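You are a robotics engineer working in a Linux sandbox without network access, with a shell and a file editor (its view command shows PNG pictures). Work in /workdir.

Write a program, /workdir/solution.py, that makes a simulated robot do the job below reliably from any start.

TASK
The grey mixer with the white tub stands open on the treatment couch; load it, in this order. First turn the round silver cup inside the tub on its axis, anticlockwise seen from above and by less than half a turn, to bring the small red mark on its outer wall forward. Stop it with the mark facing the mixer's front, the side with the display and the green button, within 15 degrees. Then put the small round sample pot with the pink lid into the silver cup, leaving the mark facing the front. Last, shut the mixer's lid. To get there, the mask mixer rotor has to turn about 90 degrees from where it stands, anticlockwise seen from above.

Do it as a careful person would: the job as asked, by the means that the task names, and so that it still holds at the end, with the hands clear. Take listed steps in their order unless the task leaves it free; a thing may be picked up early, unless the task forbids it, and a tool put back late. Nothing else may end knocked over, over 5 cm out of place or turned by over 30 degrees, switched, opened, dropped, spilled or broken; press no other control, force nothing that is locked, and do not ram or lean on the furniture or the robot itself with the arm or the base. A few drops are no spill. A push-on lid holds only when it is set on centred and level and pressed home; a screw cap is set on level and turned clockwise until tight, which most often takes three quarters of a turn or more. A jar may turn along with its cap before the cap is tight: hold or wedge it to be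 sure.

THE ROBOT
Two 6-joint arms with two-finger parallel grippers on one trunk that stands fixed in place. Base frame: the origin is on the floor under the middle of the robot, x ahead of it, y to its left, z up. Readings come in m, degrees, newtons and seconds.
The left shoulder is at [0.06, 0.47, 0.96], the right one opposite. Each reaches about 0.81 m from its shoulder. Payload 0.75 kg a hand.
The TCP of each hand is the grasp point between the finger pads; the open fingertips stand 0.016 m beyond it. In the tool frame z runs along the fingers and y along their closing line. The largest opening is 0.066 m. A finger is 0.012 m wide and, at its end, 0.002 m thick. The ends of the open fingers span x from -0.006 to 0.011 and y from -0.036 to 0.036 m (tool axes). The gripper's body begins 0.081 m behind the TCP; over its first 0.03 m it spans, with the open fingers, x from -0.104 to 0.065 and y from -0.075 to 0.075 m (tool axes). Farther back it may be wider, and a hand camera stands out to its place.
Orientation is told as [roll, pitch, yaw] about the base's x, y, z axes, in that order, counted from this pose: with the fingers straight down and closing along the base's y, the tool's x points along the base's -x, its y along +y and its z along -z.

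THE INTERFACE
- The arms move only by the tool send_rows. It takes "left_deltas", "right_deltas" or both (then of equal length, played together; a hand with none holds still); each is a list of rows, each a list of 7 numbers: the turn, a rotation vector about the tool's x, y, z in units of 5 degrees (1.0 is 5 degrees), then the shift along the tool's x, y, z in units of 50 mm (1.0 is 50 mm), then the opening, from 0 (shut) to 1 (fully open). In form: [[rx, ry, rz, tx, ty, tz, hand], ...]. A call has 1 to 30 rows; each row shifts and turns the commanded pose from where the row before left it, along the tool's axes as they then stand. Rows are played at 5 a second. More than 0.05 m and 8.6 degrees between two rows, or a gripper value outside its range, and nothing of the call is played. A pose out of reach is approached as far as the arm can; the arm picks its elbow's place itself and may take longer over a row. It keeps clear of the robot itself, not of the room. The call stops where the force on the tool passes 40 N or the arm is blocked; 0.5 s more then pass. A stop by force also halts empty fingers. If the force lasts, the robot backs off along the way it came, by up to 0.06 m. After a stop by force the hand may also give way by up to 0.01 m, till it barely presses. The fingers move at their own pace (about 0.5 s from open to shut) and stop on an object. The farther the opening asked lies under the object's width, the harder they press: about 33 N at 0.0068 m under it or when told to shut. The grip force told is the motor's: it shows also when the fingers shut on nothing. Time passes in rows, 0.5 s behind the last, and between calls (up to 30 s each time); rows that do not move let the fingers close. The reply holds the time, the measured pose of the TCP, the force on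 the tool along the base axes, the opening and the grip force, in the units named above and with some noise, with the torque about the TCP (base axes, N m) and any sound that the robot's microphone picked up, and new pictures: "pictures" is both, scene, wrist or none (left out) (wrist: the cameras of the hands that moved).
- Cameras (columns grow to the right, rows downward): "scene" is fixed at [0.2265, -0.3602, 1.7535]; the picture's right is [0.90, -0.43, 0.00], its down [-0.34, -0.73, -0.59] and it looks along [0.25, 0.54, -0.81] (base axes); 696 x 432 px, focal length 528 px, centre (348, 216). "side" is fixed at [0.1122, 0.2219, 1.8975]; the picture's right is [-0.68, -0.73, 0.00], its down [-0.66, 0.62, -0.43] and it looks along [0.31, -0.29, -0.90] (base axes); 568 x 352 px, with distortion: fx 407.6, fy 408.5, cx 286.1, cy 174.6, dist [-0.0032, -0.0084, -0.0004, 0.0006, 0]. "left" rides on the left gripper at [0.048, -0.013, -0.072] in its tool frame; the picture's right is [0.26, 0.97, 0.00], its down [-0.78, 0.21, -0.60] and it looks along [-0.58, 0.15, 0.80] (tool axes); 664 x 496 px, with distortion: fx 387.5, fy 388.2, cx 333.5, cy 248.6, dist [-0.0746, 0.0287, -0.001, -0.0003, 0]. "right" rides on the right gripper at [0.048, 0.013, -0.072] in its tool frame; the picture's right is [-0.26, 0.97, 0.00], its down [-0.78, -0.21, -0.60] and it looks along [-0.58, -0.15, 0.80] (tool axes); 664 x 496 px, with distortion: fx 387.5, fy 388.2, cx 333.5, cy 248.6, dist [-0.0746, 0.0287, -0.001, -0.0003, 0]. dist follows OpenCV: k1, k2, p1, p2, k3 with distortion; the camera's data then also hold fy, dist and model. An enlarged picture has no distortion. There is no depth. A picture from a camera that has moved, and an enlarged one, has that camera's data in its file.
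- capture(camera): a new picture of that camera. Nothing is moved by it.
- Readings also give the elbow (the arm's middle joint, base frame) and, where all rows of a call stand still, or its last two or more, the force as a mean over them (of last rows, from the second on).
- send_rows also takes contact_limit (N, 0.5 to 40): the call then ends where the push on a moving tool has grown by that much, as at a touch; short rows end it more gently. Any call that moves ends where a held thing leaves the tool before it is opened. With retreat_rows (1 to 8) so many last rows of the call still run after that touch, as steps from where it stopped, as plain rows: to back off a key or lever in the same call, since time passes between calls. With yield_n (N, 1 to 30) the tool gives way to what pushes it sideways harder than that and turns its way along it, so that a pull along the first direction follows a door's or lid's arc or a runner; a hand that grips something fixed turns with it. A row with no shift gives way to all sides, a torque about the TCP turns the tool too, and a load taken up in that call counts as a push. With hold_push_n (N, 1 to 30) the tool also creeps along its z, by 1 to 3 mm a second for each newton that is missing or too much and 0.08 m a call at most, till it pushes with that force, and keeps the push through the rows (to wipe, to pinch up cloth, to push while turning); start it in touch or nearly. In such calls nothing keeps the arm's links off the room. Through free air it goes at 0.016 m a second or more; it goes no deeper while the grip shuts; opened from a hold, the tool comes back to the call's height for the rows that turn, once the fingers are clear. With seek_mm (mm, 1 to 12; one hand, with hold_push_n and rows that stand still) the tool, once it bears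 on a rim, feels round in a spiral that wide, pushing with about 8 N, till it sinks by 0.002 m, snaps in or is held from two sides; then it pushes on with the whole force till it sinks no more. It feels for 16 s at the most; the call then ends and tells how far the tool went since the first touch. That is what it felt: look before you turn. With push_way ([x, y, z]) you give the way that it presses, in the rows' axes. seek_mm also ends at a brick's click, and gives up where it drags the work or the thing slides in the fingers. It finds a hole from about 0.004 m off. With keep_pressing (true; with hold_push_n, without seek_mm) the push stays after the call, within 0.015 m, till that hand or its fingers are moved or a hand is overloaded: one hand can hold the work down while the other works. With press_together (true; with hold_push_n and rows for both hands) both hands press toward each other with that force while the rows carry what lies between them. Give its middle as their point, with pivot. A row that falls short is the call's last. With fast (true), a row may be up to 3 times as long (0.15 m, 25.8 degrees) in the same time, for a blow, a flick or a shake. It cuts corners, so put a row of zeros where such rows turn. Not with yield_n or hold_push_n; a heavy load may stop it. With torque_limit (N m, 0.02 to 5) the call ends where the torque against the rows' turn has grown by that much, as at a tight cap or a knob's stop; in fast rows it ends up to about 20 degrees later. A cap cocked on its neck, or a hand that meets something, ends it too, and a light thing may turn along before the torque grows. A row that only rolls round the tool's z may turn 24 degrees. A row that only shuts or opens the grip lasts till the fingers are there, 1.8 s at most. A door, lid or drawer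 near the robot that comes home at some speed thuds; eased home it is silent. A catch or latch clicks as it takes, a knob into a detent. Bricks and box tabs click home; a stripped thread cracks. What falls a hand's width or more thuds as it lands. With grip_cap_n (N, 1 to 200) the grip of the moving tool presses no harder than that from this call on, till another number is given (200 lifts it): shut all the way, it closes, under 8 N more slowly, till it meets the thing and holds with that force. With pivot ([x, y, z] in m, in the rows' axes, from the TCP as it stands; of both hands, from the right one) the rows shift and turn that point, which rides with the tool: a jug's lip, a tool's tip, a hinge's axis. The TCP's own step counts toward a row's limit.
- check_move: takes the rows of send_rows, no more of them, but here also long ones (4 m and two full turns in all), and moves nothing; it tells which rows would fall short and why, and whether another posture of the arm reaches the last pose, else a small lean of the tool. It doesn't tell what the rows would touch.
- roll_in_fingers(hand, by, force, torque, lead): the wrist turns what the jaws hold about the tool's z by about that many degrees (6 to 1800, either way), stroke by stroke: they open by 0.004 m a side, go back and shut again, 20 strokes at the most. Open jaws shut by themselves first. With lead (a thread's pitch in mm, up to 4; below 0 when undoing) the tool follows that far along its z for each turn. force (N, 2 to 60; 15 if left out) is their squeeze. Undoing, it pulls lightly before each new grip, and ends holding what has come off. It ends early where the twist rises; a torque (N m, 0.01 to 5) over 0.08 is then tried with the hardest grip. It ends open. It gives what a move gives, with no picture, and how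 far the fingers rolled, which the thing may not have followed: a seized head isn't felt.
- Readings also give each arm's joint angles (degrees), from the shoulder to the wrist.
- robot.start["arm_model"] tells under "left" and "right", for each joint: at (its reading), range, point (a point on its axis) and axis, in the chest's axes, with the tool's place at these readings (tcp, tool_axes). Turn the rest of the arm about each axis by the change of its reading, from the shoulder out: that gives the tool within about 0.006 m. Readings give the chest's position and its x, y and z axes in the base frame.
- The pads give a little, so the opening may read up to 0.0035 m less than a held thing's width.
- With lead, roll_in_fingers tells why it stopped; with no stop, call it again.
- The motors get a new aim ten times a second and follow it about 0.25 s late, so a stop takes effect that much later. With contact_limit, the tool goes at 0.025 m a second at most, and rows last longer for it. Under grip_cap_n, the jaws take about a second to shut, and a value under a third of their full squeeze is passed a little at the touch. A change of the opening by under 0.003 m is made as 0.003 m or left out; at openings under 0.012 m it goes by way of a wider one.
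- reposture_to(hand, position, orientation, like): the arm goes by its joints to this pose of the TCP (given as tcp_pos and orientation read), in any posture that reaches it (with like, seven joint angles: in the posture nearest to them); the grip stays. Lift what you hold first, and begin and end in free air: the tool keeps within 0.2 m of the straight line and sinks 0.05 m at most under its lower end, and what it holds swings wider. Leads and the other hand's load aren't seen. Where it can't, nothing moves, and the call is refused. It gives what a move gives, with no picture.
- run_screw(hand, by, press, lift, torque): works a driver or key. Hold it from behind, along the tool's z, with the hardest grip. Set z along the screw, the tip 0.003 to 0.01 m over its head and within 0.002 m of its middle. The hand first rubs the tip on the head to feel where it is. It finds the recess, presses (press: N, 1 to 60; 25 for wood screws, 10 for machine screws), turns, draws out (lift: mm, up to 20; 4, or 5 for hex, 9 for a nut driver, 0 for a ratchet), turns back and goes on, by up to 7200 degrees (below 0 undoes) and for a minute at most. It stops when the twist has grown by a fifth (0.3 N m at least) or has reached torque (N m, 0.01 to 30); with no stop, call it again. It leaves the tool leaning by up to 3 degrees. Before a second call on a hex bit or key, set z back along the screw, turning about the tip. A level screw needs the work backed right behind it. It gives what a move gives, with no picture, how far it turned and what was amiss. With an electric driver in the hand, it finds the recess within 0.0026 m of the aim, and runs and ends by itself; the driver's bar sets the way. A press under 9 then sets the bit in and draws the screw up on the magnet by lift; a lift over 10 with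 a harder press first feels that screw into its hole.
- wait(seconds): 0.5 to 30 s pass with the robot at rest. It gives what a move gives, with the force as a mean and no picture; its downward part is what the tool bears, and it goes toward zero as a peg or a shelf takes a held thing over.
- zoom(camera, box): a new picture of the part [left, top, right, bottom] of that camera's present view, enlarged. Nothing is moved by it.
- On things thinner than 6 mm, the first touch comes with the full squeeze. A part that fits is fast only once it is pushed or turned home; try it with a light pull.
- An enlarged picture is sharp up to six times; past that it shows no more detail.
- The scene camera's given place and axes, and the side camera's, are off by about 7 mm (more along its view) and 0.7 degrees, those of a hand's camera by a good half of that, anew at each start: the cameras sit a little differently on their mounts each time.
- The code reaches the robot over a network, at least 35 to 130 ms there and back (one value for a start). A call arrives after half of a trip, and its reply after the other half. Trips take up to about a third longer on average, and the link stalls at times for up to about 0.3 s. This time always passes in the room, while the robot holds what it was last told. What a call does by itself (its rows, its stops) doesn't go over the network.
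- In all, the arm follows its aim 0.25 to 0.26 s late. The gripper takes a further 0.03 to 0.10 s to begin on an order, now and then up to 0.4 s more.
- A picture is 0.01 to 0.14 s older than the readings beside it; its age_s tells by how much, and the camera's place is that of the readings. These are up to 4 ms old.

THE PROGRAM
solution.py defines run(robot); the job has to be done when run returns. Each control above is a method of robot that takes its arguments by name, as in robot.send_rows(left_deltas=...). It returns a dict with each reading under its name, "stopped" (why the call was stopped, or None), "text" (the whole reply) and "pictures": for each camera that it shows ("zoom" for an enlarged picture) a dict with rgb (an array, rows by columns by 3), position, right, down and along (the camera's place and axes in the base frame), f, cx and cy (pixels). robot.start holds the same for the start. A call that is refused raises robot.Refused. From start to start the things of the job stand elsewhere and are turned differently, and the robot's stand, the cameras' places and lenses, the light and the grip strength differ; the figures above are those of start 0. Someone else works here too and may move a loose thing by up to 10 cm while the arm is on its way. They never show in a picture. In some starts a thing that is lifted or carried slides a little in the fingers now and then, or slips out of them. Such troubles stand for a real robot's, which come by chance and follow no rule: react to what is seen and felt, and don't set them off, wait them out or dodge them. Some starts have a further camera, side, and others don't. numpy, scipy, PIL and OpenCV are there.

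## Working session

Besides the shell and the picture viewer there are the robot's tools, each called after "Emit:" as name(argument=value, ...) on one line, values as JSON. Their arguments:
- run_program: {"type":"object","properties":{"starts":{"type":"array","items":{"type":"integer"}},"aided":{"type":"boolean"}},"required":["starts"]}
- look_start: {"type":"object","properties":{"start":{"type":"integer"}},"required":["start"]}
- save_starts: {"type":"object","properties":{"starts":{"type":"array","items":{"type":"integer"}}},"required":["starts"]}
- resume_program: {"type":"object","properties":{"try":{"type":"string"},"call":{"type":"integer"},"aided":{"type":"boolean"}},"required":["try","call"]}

Start 0 reads:
time: 0.0
left_tcp_pos: [0.3004, 0.4705, 1.1969]
left_orientation: [0.0, 0.4, -0.1]
left_force: [0.1, 0.8, 1.0]
left_moment: [0.04, -0.07, 0.04]
left_finger_gap: 0.066
left_grasp_force: 0.1
left_joint angles: [-0.1, -16.4, 0.0, 80.4, 0.0, 116.5, -0.2]
left_elbow: [0.032, 0.47, 1.265]
right_tcp_pos: [0.2491, -0.1489, 1.1978]
right_orientation: [-0.5, 0.2, 0.1]
right_force: [-0.2, 0.0, -0.6]
right_moment: [0.0, -0.02, -0.02]
right_finger_gap: 0.066
right_grasp_force: 0.0
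right_joint angles: [59.5, 11.4, 0.0, 47.4, 0.0, 121.7, 59.4]
right_elbow: [0.12, -0.3678, 1.242]
chest position: [0.0001, -0.0001, 0.9599]
chest axes: [[1.0, 0.0, 0.0], [0.0, 1.0, 0.0], [0.0, 0.0, 1.0]]
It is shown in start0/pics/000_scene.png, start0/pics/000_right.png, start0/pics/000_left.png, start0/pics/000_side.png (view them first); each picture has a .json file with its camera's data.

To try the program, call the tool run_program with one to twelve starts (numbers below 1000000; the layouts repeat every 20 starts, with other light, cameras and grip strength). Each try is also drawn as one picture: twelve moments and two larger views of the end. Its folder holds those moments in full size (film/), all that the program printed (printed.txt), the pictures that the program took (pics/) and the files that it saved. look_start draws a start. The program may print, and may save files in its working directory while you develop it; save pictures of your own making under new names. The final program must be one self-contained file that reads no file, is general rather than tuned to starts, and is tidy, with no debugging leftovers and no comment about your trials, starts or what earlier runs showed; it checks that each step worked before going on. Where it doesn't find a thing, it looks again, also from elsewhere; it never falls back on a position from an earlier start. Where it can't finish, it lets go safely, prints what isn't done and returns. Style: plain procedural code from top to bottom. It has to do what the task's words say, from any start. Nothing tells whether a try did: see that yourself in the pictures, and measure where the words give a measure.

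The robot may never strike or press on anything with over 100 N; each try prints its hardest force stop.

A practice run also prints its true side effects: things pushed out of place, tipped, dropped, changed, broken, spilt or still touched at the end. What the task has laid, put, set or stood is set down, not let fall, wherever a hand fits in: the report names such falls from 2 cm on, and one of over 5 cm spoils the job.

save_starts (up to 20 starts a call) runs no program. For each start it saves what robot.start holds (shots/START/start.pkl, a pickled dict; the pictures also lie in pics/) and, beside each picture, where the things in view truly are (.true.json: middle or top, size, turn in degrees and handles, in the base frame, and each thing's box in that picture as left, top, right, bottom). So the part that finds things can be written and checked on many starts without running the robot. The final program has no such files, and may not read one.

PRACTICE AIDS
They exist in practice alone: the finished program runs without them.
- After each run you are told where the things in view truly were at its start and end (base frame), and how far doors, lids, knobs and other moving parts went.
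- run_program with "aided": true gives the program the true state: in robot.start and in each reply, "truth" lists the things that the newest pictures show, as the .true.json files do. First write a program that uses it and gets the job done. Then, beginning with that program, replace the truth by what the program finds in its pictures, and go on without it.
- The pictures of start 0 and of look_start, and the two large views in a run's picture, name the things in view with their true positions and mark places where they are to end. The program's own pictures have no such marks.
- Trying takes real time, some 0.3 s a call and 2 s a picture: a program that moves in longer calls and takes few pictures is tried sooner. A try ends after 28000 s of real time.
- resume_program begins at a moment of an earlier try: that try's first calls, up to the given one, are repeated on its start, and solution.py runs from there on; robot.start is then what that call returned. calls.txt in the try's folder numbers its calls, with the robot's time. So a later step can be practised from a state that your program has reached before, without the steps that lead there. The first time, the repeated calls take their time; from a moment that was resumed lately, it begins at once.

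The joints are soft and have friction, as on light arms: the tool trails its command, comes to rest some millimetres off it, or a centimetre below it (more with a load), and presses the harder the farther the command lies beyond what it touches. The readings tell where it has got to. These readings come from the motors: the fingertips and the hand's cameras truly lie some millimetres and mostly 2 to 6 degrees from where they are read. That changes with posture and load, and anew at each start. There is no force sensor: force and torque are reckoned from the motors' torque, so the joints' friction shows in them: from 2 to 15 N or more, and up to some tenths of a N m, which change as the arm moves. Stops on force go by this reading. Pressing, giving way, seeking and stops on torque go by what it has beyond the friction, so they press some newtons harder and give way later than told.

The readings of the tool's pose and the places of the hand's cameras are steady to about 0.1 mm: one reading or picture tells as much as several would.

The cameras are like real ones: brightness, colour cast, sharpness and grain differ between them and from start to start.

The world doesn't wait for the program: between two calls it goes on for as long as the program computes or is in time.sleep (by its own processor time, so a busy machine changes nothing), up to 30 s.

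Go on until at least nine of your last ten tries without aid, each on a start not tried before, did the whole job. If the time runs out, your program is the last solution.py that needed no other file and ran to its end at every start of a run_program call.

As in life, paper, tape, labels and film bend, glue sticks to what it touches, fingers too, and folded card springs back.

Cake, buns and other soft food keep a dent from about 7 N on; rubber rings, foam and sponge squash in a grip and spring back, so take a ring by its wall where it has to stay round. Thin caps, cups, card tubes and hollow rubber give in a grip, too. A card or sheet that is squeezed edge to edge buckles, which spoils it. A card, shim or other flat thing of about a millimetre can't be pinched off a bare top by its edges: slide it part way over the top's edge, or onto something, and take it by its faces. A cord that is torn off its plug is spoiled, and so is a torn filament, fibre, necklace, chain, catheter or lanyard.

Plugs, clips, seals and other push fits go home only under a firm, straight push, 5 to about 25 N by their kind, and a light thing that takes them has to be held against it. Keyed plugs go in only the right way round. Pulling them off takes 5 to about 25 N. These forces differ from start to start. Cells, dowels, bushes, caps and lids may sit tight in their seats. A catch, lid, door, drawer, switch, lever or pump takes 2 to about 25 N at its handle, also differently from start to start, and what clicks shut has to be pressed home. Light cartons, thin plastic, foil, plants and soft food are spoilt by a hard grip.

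```bash
cd /workdir; ls -laR . | head -50; cat start0/pics/*.json; nproc; python3 -V; free -g
```

```text
.:
total 16
drwxr-xr-x  4 agent agent 4096 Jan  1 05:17 .
drwxr-xr-x 22 root  root  4096 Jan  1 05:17 ..
drwxr-xr-x  2 agent agent 4096 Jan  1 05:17 pics
drwxr-xr-x  3 agent agent 4096 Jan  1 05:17 start0

./pics:
total 8
drwxr-xr-x 2 agent agent 4096 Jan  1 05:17 .
drwxr-xr-x 4 agent agent 4096 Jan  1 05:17 ..

./start0:
total 12
drwxr-xr-x 3 agent agent 4096 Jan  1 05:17 .
drwxr-xr-x 4 agent agent 4096 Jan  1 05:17 ..
drwxr-xr-x 2 agent agent 4096 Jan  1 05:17 pics

./start0/pics:
total 1736
drwxr-xr-x 2 agent agent   4096 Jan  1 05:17 .
drwxr-xr-x 3 agent agent   4096 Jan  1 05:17 ..
-rw-r--r-- 1 agent agent    276 Jan  1  1970 000_left.json
-rw-r--r-- 1 agent agent 457502 Jan  1  1970 000_left.png
-rw-r--r-- 1 agent agent    279 Jan  1  1970 000_right.json
-rw-r--r-- 1 agent agent 486103 Jan  1  1970 000_right.png
-rw-r--r-- 1 agent agent    199 Jan  1  1970 000_scene.json
-rw-r--r-- 1 agent agent 523427 Jan  1  1970 000_scene.png
-rw-r--r-- 1 agent agent    278 Jan  1  1970 000_side.json
-rw-r--r-- 1 agent agent 281632 Jan  1  1970 000_side.png
{"position": [0.2528, 0.4588, 1.2695], "right": [-0.2549, 0.967, 0.0023], "down": [0.7793, 0.2041, 0.5925], "along": [0.5724, 0.1528, -0.8056], "f": 387.5, "cx": 333.5, "cy": 248.6, "fy": 388.2, "dist": [-0.0746, 0.0287, -0.001, -0.0003, 0], "model": "radial", "age_s": 0.084}{"position": [0.2021, -0.1364, 1.2703], "right": [0.2549, 0.967, -0.0081], "down": [0.7778, -0.2001, 0.5957], "along": [0.5745, -0.1581, -0.8031], "f": 387.5, "cx": 333.5, "cy": 248.6, "fy": 388.2, "dist": [-0.0746, 0.0287, -0.001, -0.0003, 0], "model": "radial", "age_s": 0.107}{"position": [0.2265, -0.3602, 1.7535], "right": [0.9044, -0.4266, 0.0],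 "down": [-0.3439, -0.7291, -0.5917], "along": [0.2524, 0.5352, -0.8062], "f": 527.9, "cx": 348.0, "cy": 216.0, "age_s": 0.082}{"position": [0.1122, 0.2219, 1.8975], "right": [-0.6833, -0.7302, 0.0], "down": [-0.6596, 0.6172, -0.429], "along": [0.3132, -0.2931, -0.9033], "f": 407.6, "cx": 286.1, "cy": 174.6, "fy": 408.5, "dist": [-0.0032, -0.0084, -0.0004, 0.0006, 0], "model": "radial", "age_s": 0.085}2
Python 3.13.15
               total        used        free      shared  buff/cache   available
Mem:               3           0           3           0           0           3
Swap:              0           0           0
```

View /workdir/start0/pics/000_scene.png

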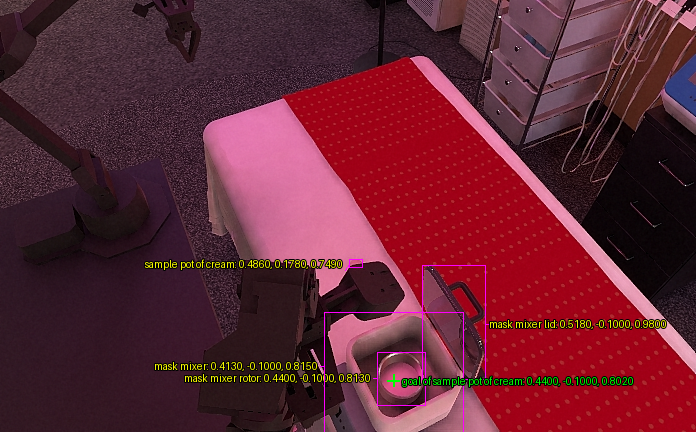

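View /workdir/start0/pics/000_right.png

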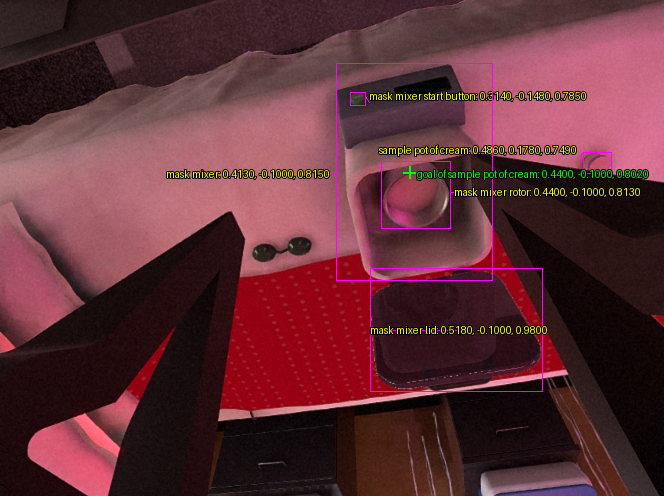

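View /workdir/start0/pics/000_left.png

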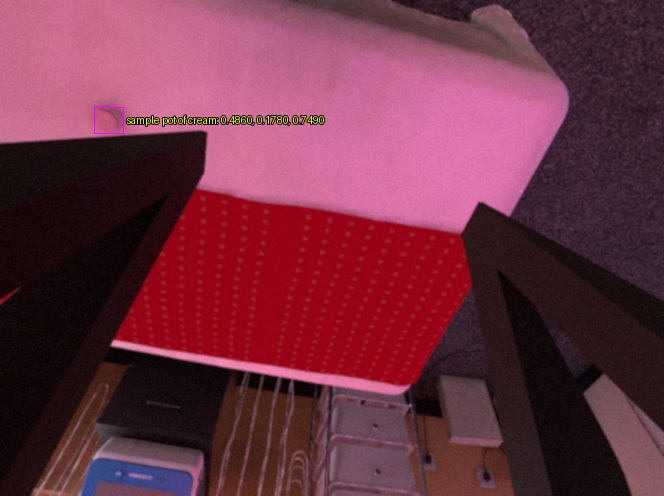

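View /workdir/start0/pics/000_side.png

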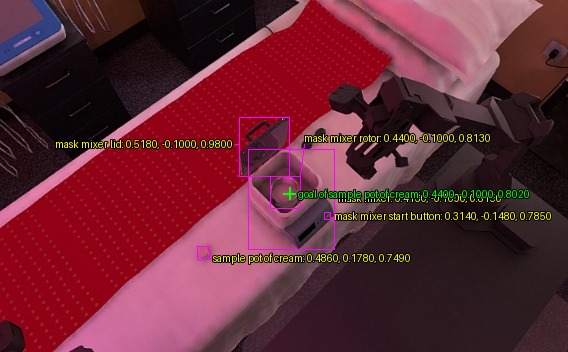

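Emit:
save_starts(starts=[0,1,2,3,4,5,6,7,8,9,10,11,12,13,14,15,16,17,18,19])

```text
shots/0: start.pkl, pics/000_scene.true.json, pics/000_right.true.json, pics/000_left.true.json, pics/000_side.true.json
shots/1: start.pkl, pics/000_scene.true.json, pics/000_right.true.json, pics/000_left.true.json, pics/000_side.true.json
shots/2: start.pkl, pics/000_scene.true.json, pics/000_right.true.json, pics/000_left.true.json, pics/000_side.true.json
shots/3: start.pkl, pics/000_scene.true.json, pics/000_right.true.json, pics/000_left.true.json, pics/000_side.true.json
shots/4: start.pkl, pics/000_scene.true.json, pics/000_right.true.json, pics/000_left.true.json, pics/000_side.true.json
shots/5: start.pkl, pics/000_scene.true.json, pics/000_right.true.json, pics/000_left.true.json, pics/000_side.true.json
shots/6: start.pkl, pics/000_scene.true.json, pics/000_right.true.json, pics/000_left.true.json, pics/000_side.true.json
shots/7: start.pkl, pics/000_scene.true.json, pics/000_right.true.json, pics/000_left.true.json, pics/000_side.true.json
shots/8: start.pkl, pics/000_scene.true.json, pics/000_right.true.json, pics/000_left.true.json, pics/000_side.true.json
shots/9: start.pkl, pics/000_scene.true.json, pics/000_right.true.json, pics/000_left.true.json, pics/000_side.true.json
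shots/10: start.pkl, pics/000_scene.true.json, pics/000_right.true.json, pics/000_left.true.json, pics/000_side.true.json
shots/11: start.pkl, pics/000_scene.true.json, pics/000_right.true.json, pics/000_left.true.json, pics/000_side.true.json
shots/12: start.pkl, pics/000_scene.true.json, pics/000_right.true.json, pics/000_left.true.json, pics/000_side.true.json
shots/13: start.pkl, pics/000_scene.true.json, pics/000_right.true.json, pics/000_left.true.json, pics/000_side.true.json
shots/14: start.pkl, pics/000_scene.true.json, pics/000_right.true.json, pics/000_left.true.json, pics/000_side.true.json
shots/15: start.pkl, pics/000_scene.true.json, pics/000_right.true.json, pics/000_left.true.json, pics/000_side.true.json
shots/16: start.pkl, pics/000_scene.true.json, pics/000_right.true.json, pics/000_left.true.json, pics/000_side.true.json
shots/17: start.pkl, pics/000_scene.true.json, pics/000_right.true.json, pics/000_left.true.json, pics/000_side.true.json
shots/18: start.pkl, pics/000_scene.true.json, pics/000_right.true.json, pics/000_left.true.json, pics/000_side.true.json
shots/19: start.pkl, pics/000_scene.true.json, pics/000_right.true.json, pics/000_left.true.json, pics/000_side.true.json
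```

```bash
cd /workdir; ls shots/0 shots/0/pics; cat shots/0/pics/000_scene.true.json; echo; cat shots/0/pics/000_right.true.json; echo; python3 -c "
import pickle
s=pickle.load(open('shots/0/start.pkl','rb'))
for k,v in s.items():
    if k=='pictures':
        for c,p in v.items(): print(c,{a:(b if a!='rgb' else b.shape) for a,b in p.items()})
    else: print(k,repr(v))
"
```

```text
shots/0:
pics
start.pkl

shots/0/pics:
000_left.json
000_left.png
000_left.true.json
000_right.json
000_right.png
000_right.true.json
000_scene.json
000_scene.png
000_scene.true.json
000_side.json
000_side.png
000_side.true.json
{"time_s": 0.0, "things": [{"name": "mask mixer rotor", "centre": [0.44, -0.1, 0.813], "moves": "turns", "axis": [0.0, 0.0, 1.0], "pivot": [0.44, -0.1, 0.8], "now": 180.0, "shut_open": [0.0, 360.0], "box": [377, 352, 425, 405]}, {"name": "sample pot of cream", "centre": [0.486, 0.178, 0.749], "size": [0.031, 0.031, 0.019], "yaw": 166.0, "tilt": 0, "foot_top_z": [0.74, 0.759], "box": [349, 259, 362, 267]}, {"name": "mask mixer rotor cup", "top": [0.44, -0.1, 0.802], "size": [0.072, 0.072], "yaw": 90.0}, {"name": "mask mixer lid", "centre": [0.518, -0.1, 0.98], "handles": [[0.546, -0.1, 1.036]], "moves": "turns", "axis": [0.0, 1.0, 0.0], "pivot": [0.523, -0.1, 0.895], "now": 85.0, "shut_open": [0.0, 100.0], "box": [422, 265, 485, 379]}, {"name": "mask mixer start button", "centre": [0.314, -0.148, 0.785], "handles": [[0.311, -0.148, 0.787]], "moves": "slides", "axis": [0.91, 0.0, -0.41], "now": -0.0, "shut_open": [0.0, 0.003]}, {"name": "mask mixer", "centre": [0.413, -0.1, 0.815], "size": [0.16, 0.215, 0.15], "yaw": -90.0, "tilt": 0, "foot_top_z": [0.74, 0.89], "box": [324, 312, 463, 432]}]}
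{"time_s": 0.0, "things": [{"name": "mask mixer rotor", "centre": [0.44, -0.1, 0.813], "moves": "turns", "axis": [0.0, 0.0, 1.0], "pivot": [0.44, -0.1, 0.8], "now": 180.0, "shut_open": [0.0, 360.0], "box": [381, 161, 450, 228]}, {"name": "sample pot of cream", "centre": [0.486, 0.178, 0.749], "size": [0.031, 0.031, 0.019], "yaw": 166.0, "tilt": 0, "foot_top_z": [0.74, 0.759], "box": [583, 152, 611, 173]}, {"name": "mask mixer rotor cup", "top": [0.44, -0.1, 0.802], "size": [0.072, 0.072], "yaw": 90.0}, {"name": "mask mixer lid", "centre": [0.518, -0.1, 0.98], "handles": [[0.546, -0.1, 1.036]], "moves": "turns", "axis": [0.0, 1.0, 0.0], "pivot": [0.523, -0.1, 0.895], "now": 85.0, "shut_open": [0.0, 100.0], "box": [370, 268, 542, 391]}, {"name": "mask mixer start button", "centre": [0.314, -0.148, 0.785], "handles": [[0.311, -0.148, 0.787]], "moves": "slides", "axis": [0.91, 0.0, -0.41], "now": -0.0, "shut_open": [0.0, 0.003], "box": [350, 92, 365, 105]}, {"name": "mask mixer", "centre": [0.413, -0.1, 0.815], "size": [0.16, 0.215, 0.15], "yaw": -90.0, "tilt": 0, "foot_top_z": [0.74, 0.89], "box": [336, 63, 492, 280]}]}
stopped None
text 'time: 0.0\nleft_tcp_pos: [0.3004, 0.4705, 1.1969]\nleft_orientation: [0.0, 0.4, -0.1]\nleft_force: [0.1, 0.8, 1.0]\nleft_moment: [0.04, -0.07, 0.04]\nleft_finger_gap: 0.066\nleft_grasp_force: 0.1\nleft_joint angles: [-0.1, -16.4, 0.0, 80.4, 0.0, 116.5, -0.2]\nleft_elbow: [0.032, 0.47, 1.265]\nright_tcp_pos: [0.2491, -0.1489, 1.1978]\nright_orientation: [-0.5, 0.2, 0.1]\nright_force: [-0.2, 0.0, -0.6]\nright_moment: [0.0, -0.02, -0.02]\nright_finger_gap: 0.066\nright_grasp_force: 0.0\nright_joint angles: [59.5, 11.4, 0.0, 47.4, 0.0, 121.7, 59.4]\nright_elbow: [0.12, -0.3678, 1.242]\nchest position: [0.0001, -0.0001, 0.9599]\nchest axes: [[1.0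, 0.0, 0.0], [0.0, 1.0, 0.0], [0.0, 0.0, 1.0]]'
time 0.0
left_tcp_pos [0.3004, 0.4705, 1.1969]
left_orientation [0.0, 0.4, -0.1]
left_force [0.1, 0.8, 1.0]
left_moment [0.04, -0.07, 0.04]
left_finger_gap 0.066
left_grasp_force 0.1
left_joint angles [-0.1, -16.4, 0.0, 80.4, 0.0, 116.5, -0.2]
left_elbow [0.032, 0.47, 1.265]
right_tcp_pos [0.2491, -0.1489, 1.1978]
right_orientation [-0.5, 0.2, 0.1]
right_force [-0.2, 0.0, -0.6]
right_moment [0.0, -0.02, -0.02]
right_finger_gap 0.066
right_grasp_force 0.0
right_joint angles [59.5, 11.4, 0.0, 47.4, 0.0, 121.7, 59.4]
right_elbow [0.12, -0.3678, 1.242]
chest position [0.0001, -0.0001, 0.9599]
chest axes [[1.0, 0.0, 0.0], [0.0, 1.0, 0.0], [0.0, 0.0, 1.0]]
scene {'position': array([ 0.2265, -0.3602,  1.7535]), 'right': array([ 0.9044, -0.4266,  0.    ]), 'down': array([-0.3439, -0.7291, -0.5917]), 'along': array([ 0.2524,  0.5352, -0.8062]), 'f': 527.9, 'cx': 348.0, 'cy': 216.0, 'age_s': 0.082, 'rgb': (432, 696, 3)}
right {'position': array([ 0.2021, -0.1364,  1.2703]), 'right': array([ 0.2549,  0.967 , -0.0081]), 'down': array([ 0.7778, -0.2001,  0.5957]), 'along': array([ 0.5745, -0.1581, -0.8031]), 'f': 387.5, 'cx': 333.5, 'cy': 248.6, 'fy': 388.2, 'dist': array([-0.0746,  0.0287, -0.001 , -0.0003,  0.    ]), 'model': 'radial', 'age_s': 0.107, 'rgb': (496, 664, 3)}
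left {'position': array([0.2528, 0.4588, 1.2695]), 'right': array([-0.2549,  0.967 ,  0.0023]), 'down': array([0.7793, 0.2041, 0.5925]), 'along': array([ 0.5724,  0.1528, -0.8056]), 'f': 387.5, 'cx': 333.5, 'cy': 248.6, 'fy': 388.2, 'dist': array([-0.0746,  0.0287, -0.001 , -0.0003,  0.    ]), 'model': 'radial', 'age_s': 0.084, 'rgb': (496, 664, 3)}
side {'position': array([0.1122, 0.2219, 1.8975]), 'right': array([-0.6833, -0.7302,  0.    ]), 'down': array([-0.6596,  0.6172, -0.429 ]), 'along': array([ 0.3132, -0.2931, -0.9033]), 'f': 407.6, 'cx': 286.1, 'cy': 174.6, 'fy': 408.5, 'dist': array([-0.0032, -0.0084, -0.0004,  0.0006,  0.    ]), 'model': 'radial', 'age_s': 0.085, 'rgb': (352, 568, 3)}
arm_model {'left': {'at': [-0.12, -16.41, 0.0, 80.35, 0.01, 116.48, -0.22], 'range': [[-175.0, 175.0], [-104.0, 70.0], [0.0, 0.0], [2.0, 178.0], [-175.0, 175.0], [-105.0, 126.0], [-175.0, 175.0]], 'point': [[0.06, 0.47, -0.048], [0.06, 0.47, 0.0], [0.06, 0.47, 0.0], [0.0324, 0.4699, 0.3046], [0.212, 0.4703, 0.3925], [0.3019, 0.4705, 0.4364], [0.3011, 0.4705, 0.3317]], 'axis': [[0.0, 0.0, -1.0], [-0.002, 1.0, 0.0], [0.0, 0.0, 0.0], [-0.002, 1.0, 0.0], [-0.8983, -0.0018, -0.4393], [-0.002, 1.0, -0.0001], [0.0072, 0.0001, 1.0]], 'slides': [False, False, False, False, False, False, False], 'tcp': [0.3005, 0.4705, 0.2367], 'tool_axes': [[-1.0, 0.0011, 0.0064], [0.0011, 1.0, -0.0001], [-0.0064, -0.0001, -1.0]]}, 'right': {'at': [59.54, 11.44, 0.0, 47.39, -0.03, 121.73, 59.4], 'range': [[-175.0, 175.0], [-104.0, 70.0], [0.0, 0.0], [2.0, 178.0], [-175.0, 175.0], [-105.0, 126.0], [-175.0, 175.0]], 'point': [[0.06, -0.47, -0.0481], [0.06, -0.47, 0.0], [0.06, -0.47, 0.0], [0.1198, -0.3684, 0.2822], [0.2065, -0.2209, 0.3857], [0.2499, -0.1471, 0.4375], [0.2494, -0.148, 0.3327]], 'axis': [[0.0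, 0.0, 1.0], [-0.862, 0.507, 0.0], [0.0, 0.0, 0.0], [-0.862, 0.507, 0.0], [0.4338, 0.7376, 0.5175], [-0.8618, 0.5072, -0.0005], [-0.0046, -0.0088, -1.0]], 'slides': [False, False, False, False, False, False, False], 'tcp': [0.2491, -0.1489, 0.2377], 'tool_axes': [[-1.0, -0.0013, 0.0038], [-0.0013, 1.0, -0.0088], [-0.0038, -0.0088, -1.0]]}}
```

```bash
cd /workdir; cat > summ.py <<'E'
import pickle,json,glob,sys
import numpy as np
for i in sys.argv[1:]:
    s=pickle.load(open(f'shots/{i}/start.pkl','rb'))
    T={}
    vis={}
    for f in glob.glob(f'shots/{i}/pics/*.true.json'):
        for t in json.load(open(f))['things']:
            T[t['name']]=t
            if 'box' in t: vis.setdefault(t['name'],[]).append(f.split('_')[-1][:-10])
    m=T.get('mask mixer',{});r=T.get('mask mixer rotor',{});p=T.get('sample pot of cream',{});l=T.get('mask mixer lid',{});c=T.get('mask mixer rotor cup',{})
    print(i,'mix',m.get('centre'),m.get('size'),m.get('yaw'),m.get('foot_top_z'),'rot',r.get('centre'),r.get('now'),c.get('yaw'),c.get('size'),'pot',p.get('centre'),p.get('size'),'lid',l.get('now'),l.get('pivot'),l.get('handles'))
    print('    L',s['left_tcp_pos'],s['left_orientation'],'R',s['right_tcp_pos'],s['right_orientation'],'chest',s['chest position'],list(s['pictures']),s['pictures']['scene']['position'],'pot in',vis.get('sample pot of cream'),[k for k in T if 'mixer' not in k and 'pot' not in k], s['arm_model']['left']['point'][1])
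E
python3 summ.py $(seq 0 19)
```

```text
0 mix [0.413, -0.1, 0.815] [0.16, 0.215, 0.15] -90.0 [0.74, 0.89] rot [0.44, -0.1, 0.813] 180.0 90.0 [0.072, 0.072] pot [0.486, 0.178, 0.749] [0.031, 0.031, 0.019] lid 85.0 [0.523, -0.1, 0.895] [[0.546, -0.1, 1.036]]
    L [0.3004, 0.4705, 1.1969] [0.0, 0.4, -0.1] R [0.2491, -0.1489, 1.1978] [-0.5, 0.2, 0.1] chest [0.0001, -0.0001, 0.9599] ['scene', 'right', 'left', 'side'] [ 0.2265 -0.3602  1.7535] pot in ['side', 'scene', 'right', 'left'] [] [0.06, 0.47, 0.0]
1 mix None None None None rot [0.453, 0.028, 0.813] 180.0 135.0 [0.072, 0.072] pot [0.375, 0.126, 0.749] [0.031, 0.031, 0.019] lid 85.0 [0.511, 0.087, 0.895] [[0.527, 0.103, 1.036]]
    L [0.3003, 0.4704, 1.1584] [0.1, 0.4, -0.1] R [0.3003, -0.4699, 1.1585] [0.0, 0.3, -0.2] chest [0.0001, 0.0, 0.9601] ['scene', 'right', 'left', 'side'] [0.365  0.6075 1.7404] pot in ['side', 'scene', 'left'] [] [0.06, 0.47, 0.0]
2 mix [0.362, -0.15, 0.815] [0.16, 0.215, 0.15] -90.0 [0.74, 0.89] rot [0.39, -0.15, 0.813] 180.0 90.0 [0.072, 0.072] pot [0.387, 0.066, 0.749] [0.031, 0.031, 0.019] lid 85.0 [0.473, -0.15, 0.895] [[0.496, -0.15, 1.036]]
    L [0.3007, 0.4704, 1.1954] [-0.1, 0.4, -0.1] R [0.2843, -0.2122, 1.1975] [-0.5, 0.4, 0.0] chest [-0.0, 0.0001, 0.9602] ['scene', 'right', 'left', 'side'] [0.8883 0.4811 1.6131] pot in ['side', 'scene', 'right', 'left'] [] [0.06, 0.47, 0.0]
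3 mix [0.412, -0.15, 0.815] [0.16, 0.215, 0.15] -90.0 [0.74, 0.89] rot [0.44, -0.15, 0.813] 180.0 90.0 [0.072, 0.072] pot [0.356, 0.058, 0.749] [0.031, 0.031, 0.019] lid 85.0 [0.523, -0.15, 0.895] [[0.546, -0.15, 1.036]]
    L [0.3004, 0.4705, 1.195] [0.0, 0.4, 0.0] R [0.2923, -0.1999, 1.1978] [-0.4, 0.1, 0.0] chest [-0.0001, -0.0, 0.9599] ['scene', 'right', 'left', 'side'] [0.8574 0.4756 1.7006] pot in ['side', 'scene', 'right'] [] [0.06, 0.47, 0.0]
4 mix [0.413, -0.15, 0.815] [0.16, 0.215, 0.15] -90.0 [0.74, 0.89] rot [0.44, -0.15, 0.813] 180.0 90.0 [0.072, 0.072] pot [0.459, 0.116, 0.749] [0.031, 0.031, 0.019] lid 85.0 [0.523, -0.15, 0.895] [[0.546, -0.15, 1.036]]
    L [0.3009, 0.4702, 1.1956] [0.0, 0.4, 0.2] R [0.2715, -0.2278, 1.1976] [-0.4, 0.3, 0.0] chest [-0.0001, -0.0001, 0.96] ['scene', 'right', 'left', 'side'] [0.9797 0.7349 1.9182] pot in ['side', 'scene', 'right', 'left'] [] [0.06, 0.47, 0.0]
5 mix None None None None rot [0.49, -0.05, 0.813] 180.0 90.0 [0.072, 0.072] pot [0.475, 0.09, 0.749] [0.031, 0.031, 0.019] lid 85.0 [0.573, -0.05, 0.895] [[0.596, -0.05, 1.036]]
    L [0.3007, 0.4703, 1.1967] [0.0, 0.3, 0.0] R [0.2592, -0.1312, 1.1975] [-0.5, 0.2, 0.0] chest [0.0001, 0.0, 0.9601] ['scene', 'right', 'left', 'side'] [1.0673 0.7236 1.8873] pot in ['side', 'scene', 'left'] [] [0.06, 0.47, 0.0]
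6 mix [0.412, -0.1, 0.815] [0.16, 0.215, 0.15] -90.0 [0.74, 0.89] rot [0.44, -0.1, 0.813] 180.0 90.0 [0.072, 0.072] pot [0.412, 0.104, 0.749] [0.031, 0.031, 0.019] lid 85.0 [0.523, -0.1, 0.895] [[0.546, -0.1, 1.036]]
    L [0.3009, 0.4697, 1.1967] [0.0, 0.3, 0.1] R [0.257, -0.1342, 1.1973] [-0.5, 0.3, 0.0] chest [-0.0, 0.0, 0.96] ['scene', 'right', 'left', 'side'] [ 0.2568 -0.5836  1.5174] pot in ['side', 'scene', 'right', 'left'] [] [0.06, 0.47, 0.0]
7 mix [0.363, -0.15, 0.815] [0.16, 0.215, 0.15] -90.0 [0.74, 0.89] rot [0.39, -0.15, 0.813] 180.0 90.0 [0.072, 0.072] pot [0.409, 0.12, 0.749] [0.031, 0.031, 0.019] lid 85.0 [0.473, -0.15, 0.895] [[0.496, -0.15, 1.036]]
    L [0.3009, 0.4703, 1.1938] [0.0, 0.3, 0.0] R [0.2684, -0.2317, 1.1977] [-0.5, 0.3, 0.1] chest [0.0, 0.0001, 0.9599] ['scene', 'right', 'left', 'side'] [0.9495 0.6077 1.9765] pot in ['side', 'scene', 'right', 'left'] [] [0.06, 0.47, 0.0]
8 mix [0.412, -0.1, 0.815] [0.16, 0.215, 0.15] -90.0 [0.74, 0.89] rot [0.44, -0.1, 0.813] 180.0 90.0 [0.072, 0.072] pot [0.469, 0.127, 0.749] [0.031, 0.031, 0.019] lid 85.0 [0.523, -0.1, 0.895] [[0.546, -0.1, 1.036]]
    L [0.3008, 0.4698, 1.1944] [0.1, 0.4, 0.1] R [0.2532, -0.1411, 1.1978] [-0.4, 0.3, 0.1] chest [0.0, -0.0001, 0.96] ['scene', 'right', 'left', 'side'] [ 0.2467 -0.5651  1.5454] pot in ['side', 'scene', 'right', 'left'] [] [0.06, 0.47, 0.0]
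9 mix None None None None rot [0.523, -0.042, 0.813] 180.0 135.0 [0.072, 0.072] pot [0.424, 0.057, 0.749] [0.031, 0.031, 0.019] lid 85.0 [0.582, 0.016, 0.895] [[0.598, 0.032, 1.036]]
    L [0.2611, 0.1269, 1.1969] [0.1, 0.2, -0.1] R [0.3002, -0.4696, 1.1584] [0.0, 0.3, -0.1] chest [0.0001, 0.0, 0.96] ['scene', 'right', 'left', 'side'] [ 0.2732 -0.6956  1.6681] pot in ['side', 'scene', 'left'] [] [0.06, 0.47, 0.0]
10 mix [0.327, 0.256, 0.815] [0.16, 0.215, 0.15] -45.0 [0.74, 0.89] rot [0.347, 0.276, 0.813] 180.0 135.0 [0.072, 0.072] pot [0.267, 0.376, 0.749] [0.031, 0.031, 0.019] lid 85.0 [0.405, 0.334, 0.895] [[0.421, 0.351, 1.036]]
    L [0.2826, 0.3087, 1.1981] [0.4, 0.4, -0.1] R [0.3005, -0.4696, 1.159] [0.1, 0.2, -0.1] chest [-0.0, -0.0001, 0.96] ['scene', 'right', 'left', 'side'] [-0.3762  0.3704  1.5412] pot in ['side', 'scene', 'left'] [] [0.06, 0.47, 0.0]
11 mix [0.412, -0.1, 0.815] [0.16, 0.215, 0.15] -90.0 [0.74, 0.89] rot [0.44, -0.1, 0.813] 180.0 90.0 [0.072, 0.072] pot [0.372, 0.014, 0.749] [0.031, 0.031, 0.019] lid 85.0 [0.523, -0.1, 0.895] [[0.546, -0.1, 1.036]]
    L [0.3009, 0.4702, 1.1937] [0.0, 0.3, -0.1] R [0.3009, -0.1876, 1.1974] [-0.4, 0.4, 0.0] chest [0.0, -0.0001, 0.96] ['scene', 'right', 'left', 'side'] [0.8102 0.5386 1.67  ] pot in ['side', 'scene', 'right'] [] [0.06, 0.47, 0.0]
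12 mix None None None None rot [0.49, -0.05, 0.813] 180.0 90.0 [0.072, 0.072] pot [0.56, 0.211, 0.749] [0.031, 0.031, 0.019] lid 85.0 [0.573, -0.05, 0.895] [[0.596, -0.05, 1.036]]
    L [0.2588, 0.1311, 1.1976] [0.4, 0.4, -0.2] R [0.2614, -0.1263, 1.1963] [-0.4, 0.2, 0.0] chest [0.0002, 0.0001, 0.96] ['scene', 'right', 'left', 'side'] [0.8673 0.5327 1.4993] pot in ['side', 'scene', 'left'] [] [0.06, 0.47, 0.0]
13 mix None None None None rot [0.44, -0.05, 0.813] 180.0 90.0 [0.072, 0.072] pot [0.523, 0.227, 0.749] [0.031, 0.031, 0.019] lid 85.0 [0.523, -0.05, 0.895] [[0.546, -0.05, 1.036]]
    L [0.3005, 0.4701, 1.1591] [0.0, 0.1, 0.1] R [0.3005, -0.4695, 1.1582] [0.1, 0.4, 0.1] chest [0.0002, 0.0001, 0.9599] ['scene', 'right', 'left', 'side'] [0.2116 0.5485 1.7826] pot in ['side', 'scene'] [] [0.06, 0.47, 0.0]
14 mix None None None None rot [0.49, -0.15, 0.813] 180.0 90.0 [0.072, 0.072] pot [0.48, 0.13, 0.749] [0.031, 0.031, 0.019] lid 85.0 [0.573, -0.15, 0.895] [[0.596, -0.15, 1.036]]
    L [0.3006, 0.4703, 1.1965] [0.0, 0.4, 0.0] R [0.2494, -0.1483, 1.1976] [-0.5, 0.3, 0.0] chest [0.0001, -0.0, 0.9601] ['scene', 'right', 'left', 'side'] [ 0.6172 -0.6245  1.4709] pot in ['side', 'scene', 'left'] [] [0.06, 0.47, 0.0]
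15 mix [0.413, -0.1, 0.815] [0.16, 0.215, 0.15] -90.0 [0.74, 0.89] rot [0.44, -0.1, 0.813] 180.0 90.0 [0.072, 0.072] pot [0.498, 0.156, 0.749] [0.031, 0.031, 0.019] lid 85.0 [0.523, -0.1, 0.895] [[0.546, -0.1, 1.036]]
    L [0.3007, 0.4705, 1.1931] [0.0, 0.5, 0.0] R [0.2982, -0.1911, 1.1978] [-0.3, 0.3, 0.1] chest [0.0001, -0.0, 0.9599] ['scene', 'right', 'left', 'side'] [ 0.2888 -0.5966  1.5145] pot in ['side', 'scene', 'right', 'left'] [] [0.06, 0.47, 0.0]
16 mix [0.412, -0.1, 0.815] [0.16, 0.215, 0.15] -90.0 [0.74, 0.89] rot [0.44, -0.1, 0.813] 180.0 90.0 [0.072, 0.072] pot [0.497, 0.047, 0.749] [0.031, 0.031, 0.019] lid 85.0 [0.523, -0.1, 0.895] [[0.546, -0.1, 1.036]]
    L [0.3006, 0.4695, 1.1931] [0.0, 0.5, 0.1] R [0.2988, -0.1907, 1.1972] [-0.5, 0.4, 0.1] chest [0.0, 0.0001, 0.96] ['scene', 'right', 'left', 'side'] [0.8036 0.5929 1.6331] pot in ['side', 'scene', 'right', 'left'] [] [0.06, 0.47, 0.0]
17 mix [0.413, -0.05, 0.815] [0.16, 0.215, 0.15] -90.0 [0.74, 0.89] rot [0.44, -0.05, 0.813] 180.0 90.0 [0.072, 0.072] pot [0.416, 0.128, 0.749] [0.031, 0.031, 0.019] lid 85.0 [0.523, -0.05, 0.895] [[0.546, -0.05, 1.036]]
    L [0.3012, 0.4703, 1.1925] [-0.1, 0.4, -0.1] R [0.2557, -0.1376, 1.1972] [-0.6, 0.3, 0.1] chest [-0.0002, -0.0, 0.9599] ['scene', 'right', 'left', 'side'] [0.9264 0.8083 1.8937] pot in ['side', 'scene', 'right', 'left'] [] [0.06, 0.47, 0.0]
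18 mix None None None None rot [0.44, -0.05, 0.813] 180.0 90.0 [0.072, 0.072] pot [0.505, 0.114, 0.749] [0.031, 0.031, 0.019] lid 85.0 [0.523, -0.05, 0.895] [[0.546, -0.05, 1.036]]
    L [0.3006, 0.4704, 1.1955] [0.0, 0.4, -0.2] R [0.2488, -0.1489, 1.1979] [-0.4, 0.3, 0.1] chest [-0.0001, 0.0001, 0.9599] ['scene', 'right', 'left', 'side'] [0.8572 0.4607 1.6651] pot in ['side', 'scene', 'left'] [] [0.06, 0.47, 0.0]
19 mix None None None None rot [0.39, -0.15, 0.813] 180.0 90.0 [0.072, 0.072] pot [0.303, 0.002, 0.749] [0.031, 0.031, 0.019] lid 85.0 [0.473, -0.15, 0.895] [[0.496, -0.15, 1.036]]
    L [0.3006, 0.4698, 1.196] [0.1, 0.5, 0.1] R [0.3103, -0.3265, 1.1985] [-0.3, 0.2, 0.1] chest [-0.0001, -0.0, 0.96] ['scene', 'right', 'left', 'side'] [0.8491 0.4424 1.5913] pot in ['side', 'scene'] [] [0.06, 0.47, 0.0]
```

```bash
cd /workdir; cat > mont.py <<'E'
import sys,cv2,numpy as np
def montage(ims,cols,w=None,labels=None):
    if w is None: w=ims[0].shape[1]
    h=int(round(ims[0].shape[0]*w/ims[0].shape[1]))
    rows=(len(ims)+cols-1)//cols
    M=np.zeros((rows*h,cols*w,3),np.uint8)
    for i,im in enumerate(ims):
        t=cv2.resize(im,(w,h),interpolation=cv2.INTER_AREA if im.shape[1]>w else cv2.INTER_CUBIC)
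        if labels: cv2.putText(t,str(labels[i]),(4,16),0,0.5,(0,255,255),1,cv2.LINE_AA)
        M[i//cols*h:(i//cols+1)*h,i%cols*w:(i%cols+1)*w]=t
    return M
if __name__=='__main__':
    out,cols,w=sys.argv[1],int(sys.argv[2]),int(sys.argv[3])
    fs=sys.argv[4:]
    cv2.imwrite(out,montage([cv2.imread(f) for f in fs],cols,w,[f.replace('/pics','').replace('.png','')[-28:] for f in fs]))
E
mkdir -p v; python3 mont.py v/a.png 4 480 $(for i in $(seq 0 19); do echo shots/$i/pics/000_scene.png; done); python3 mont.py v/b.png 5 380 $(for i in $(seq 0 19); do echo shots/$i/pics/000_right.png; done);  python3 mont.py v/c.png 5 380 $(for i in $(seq 0 19); do echo shots/$i/pics/000_left.png; done)
```

```text
(no output)
```

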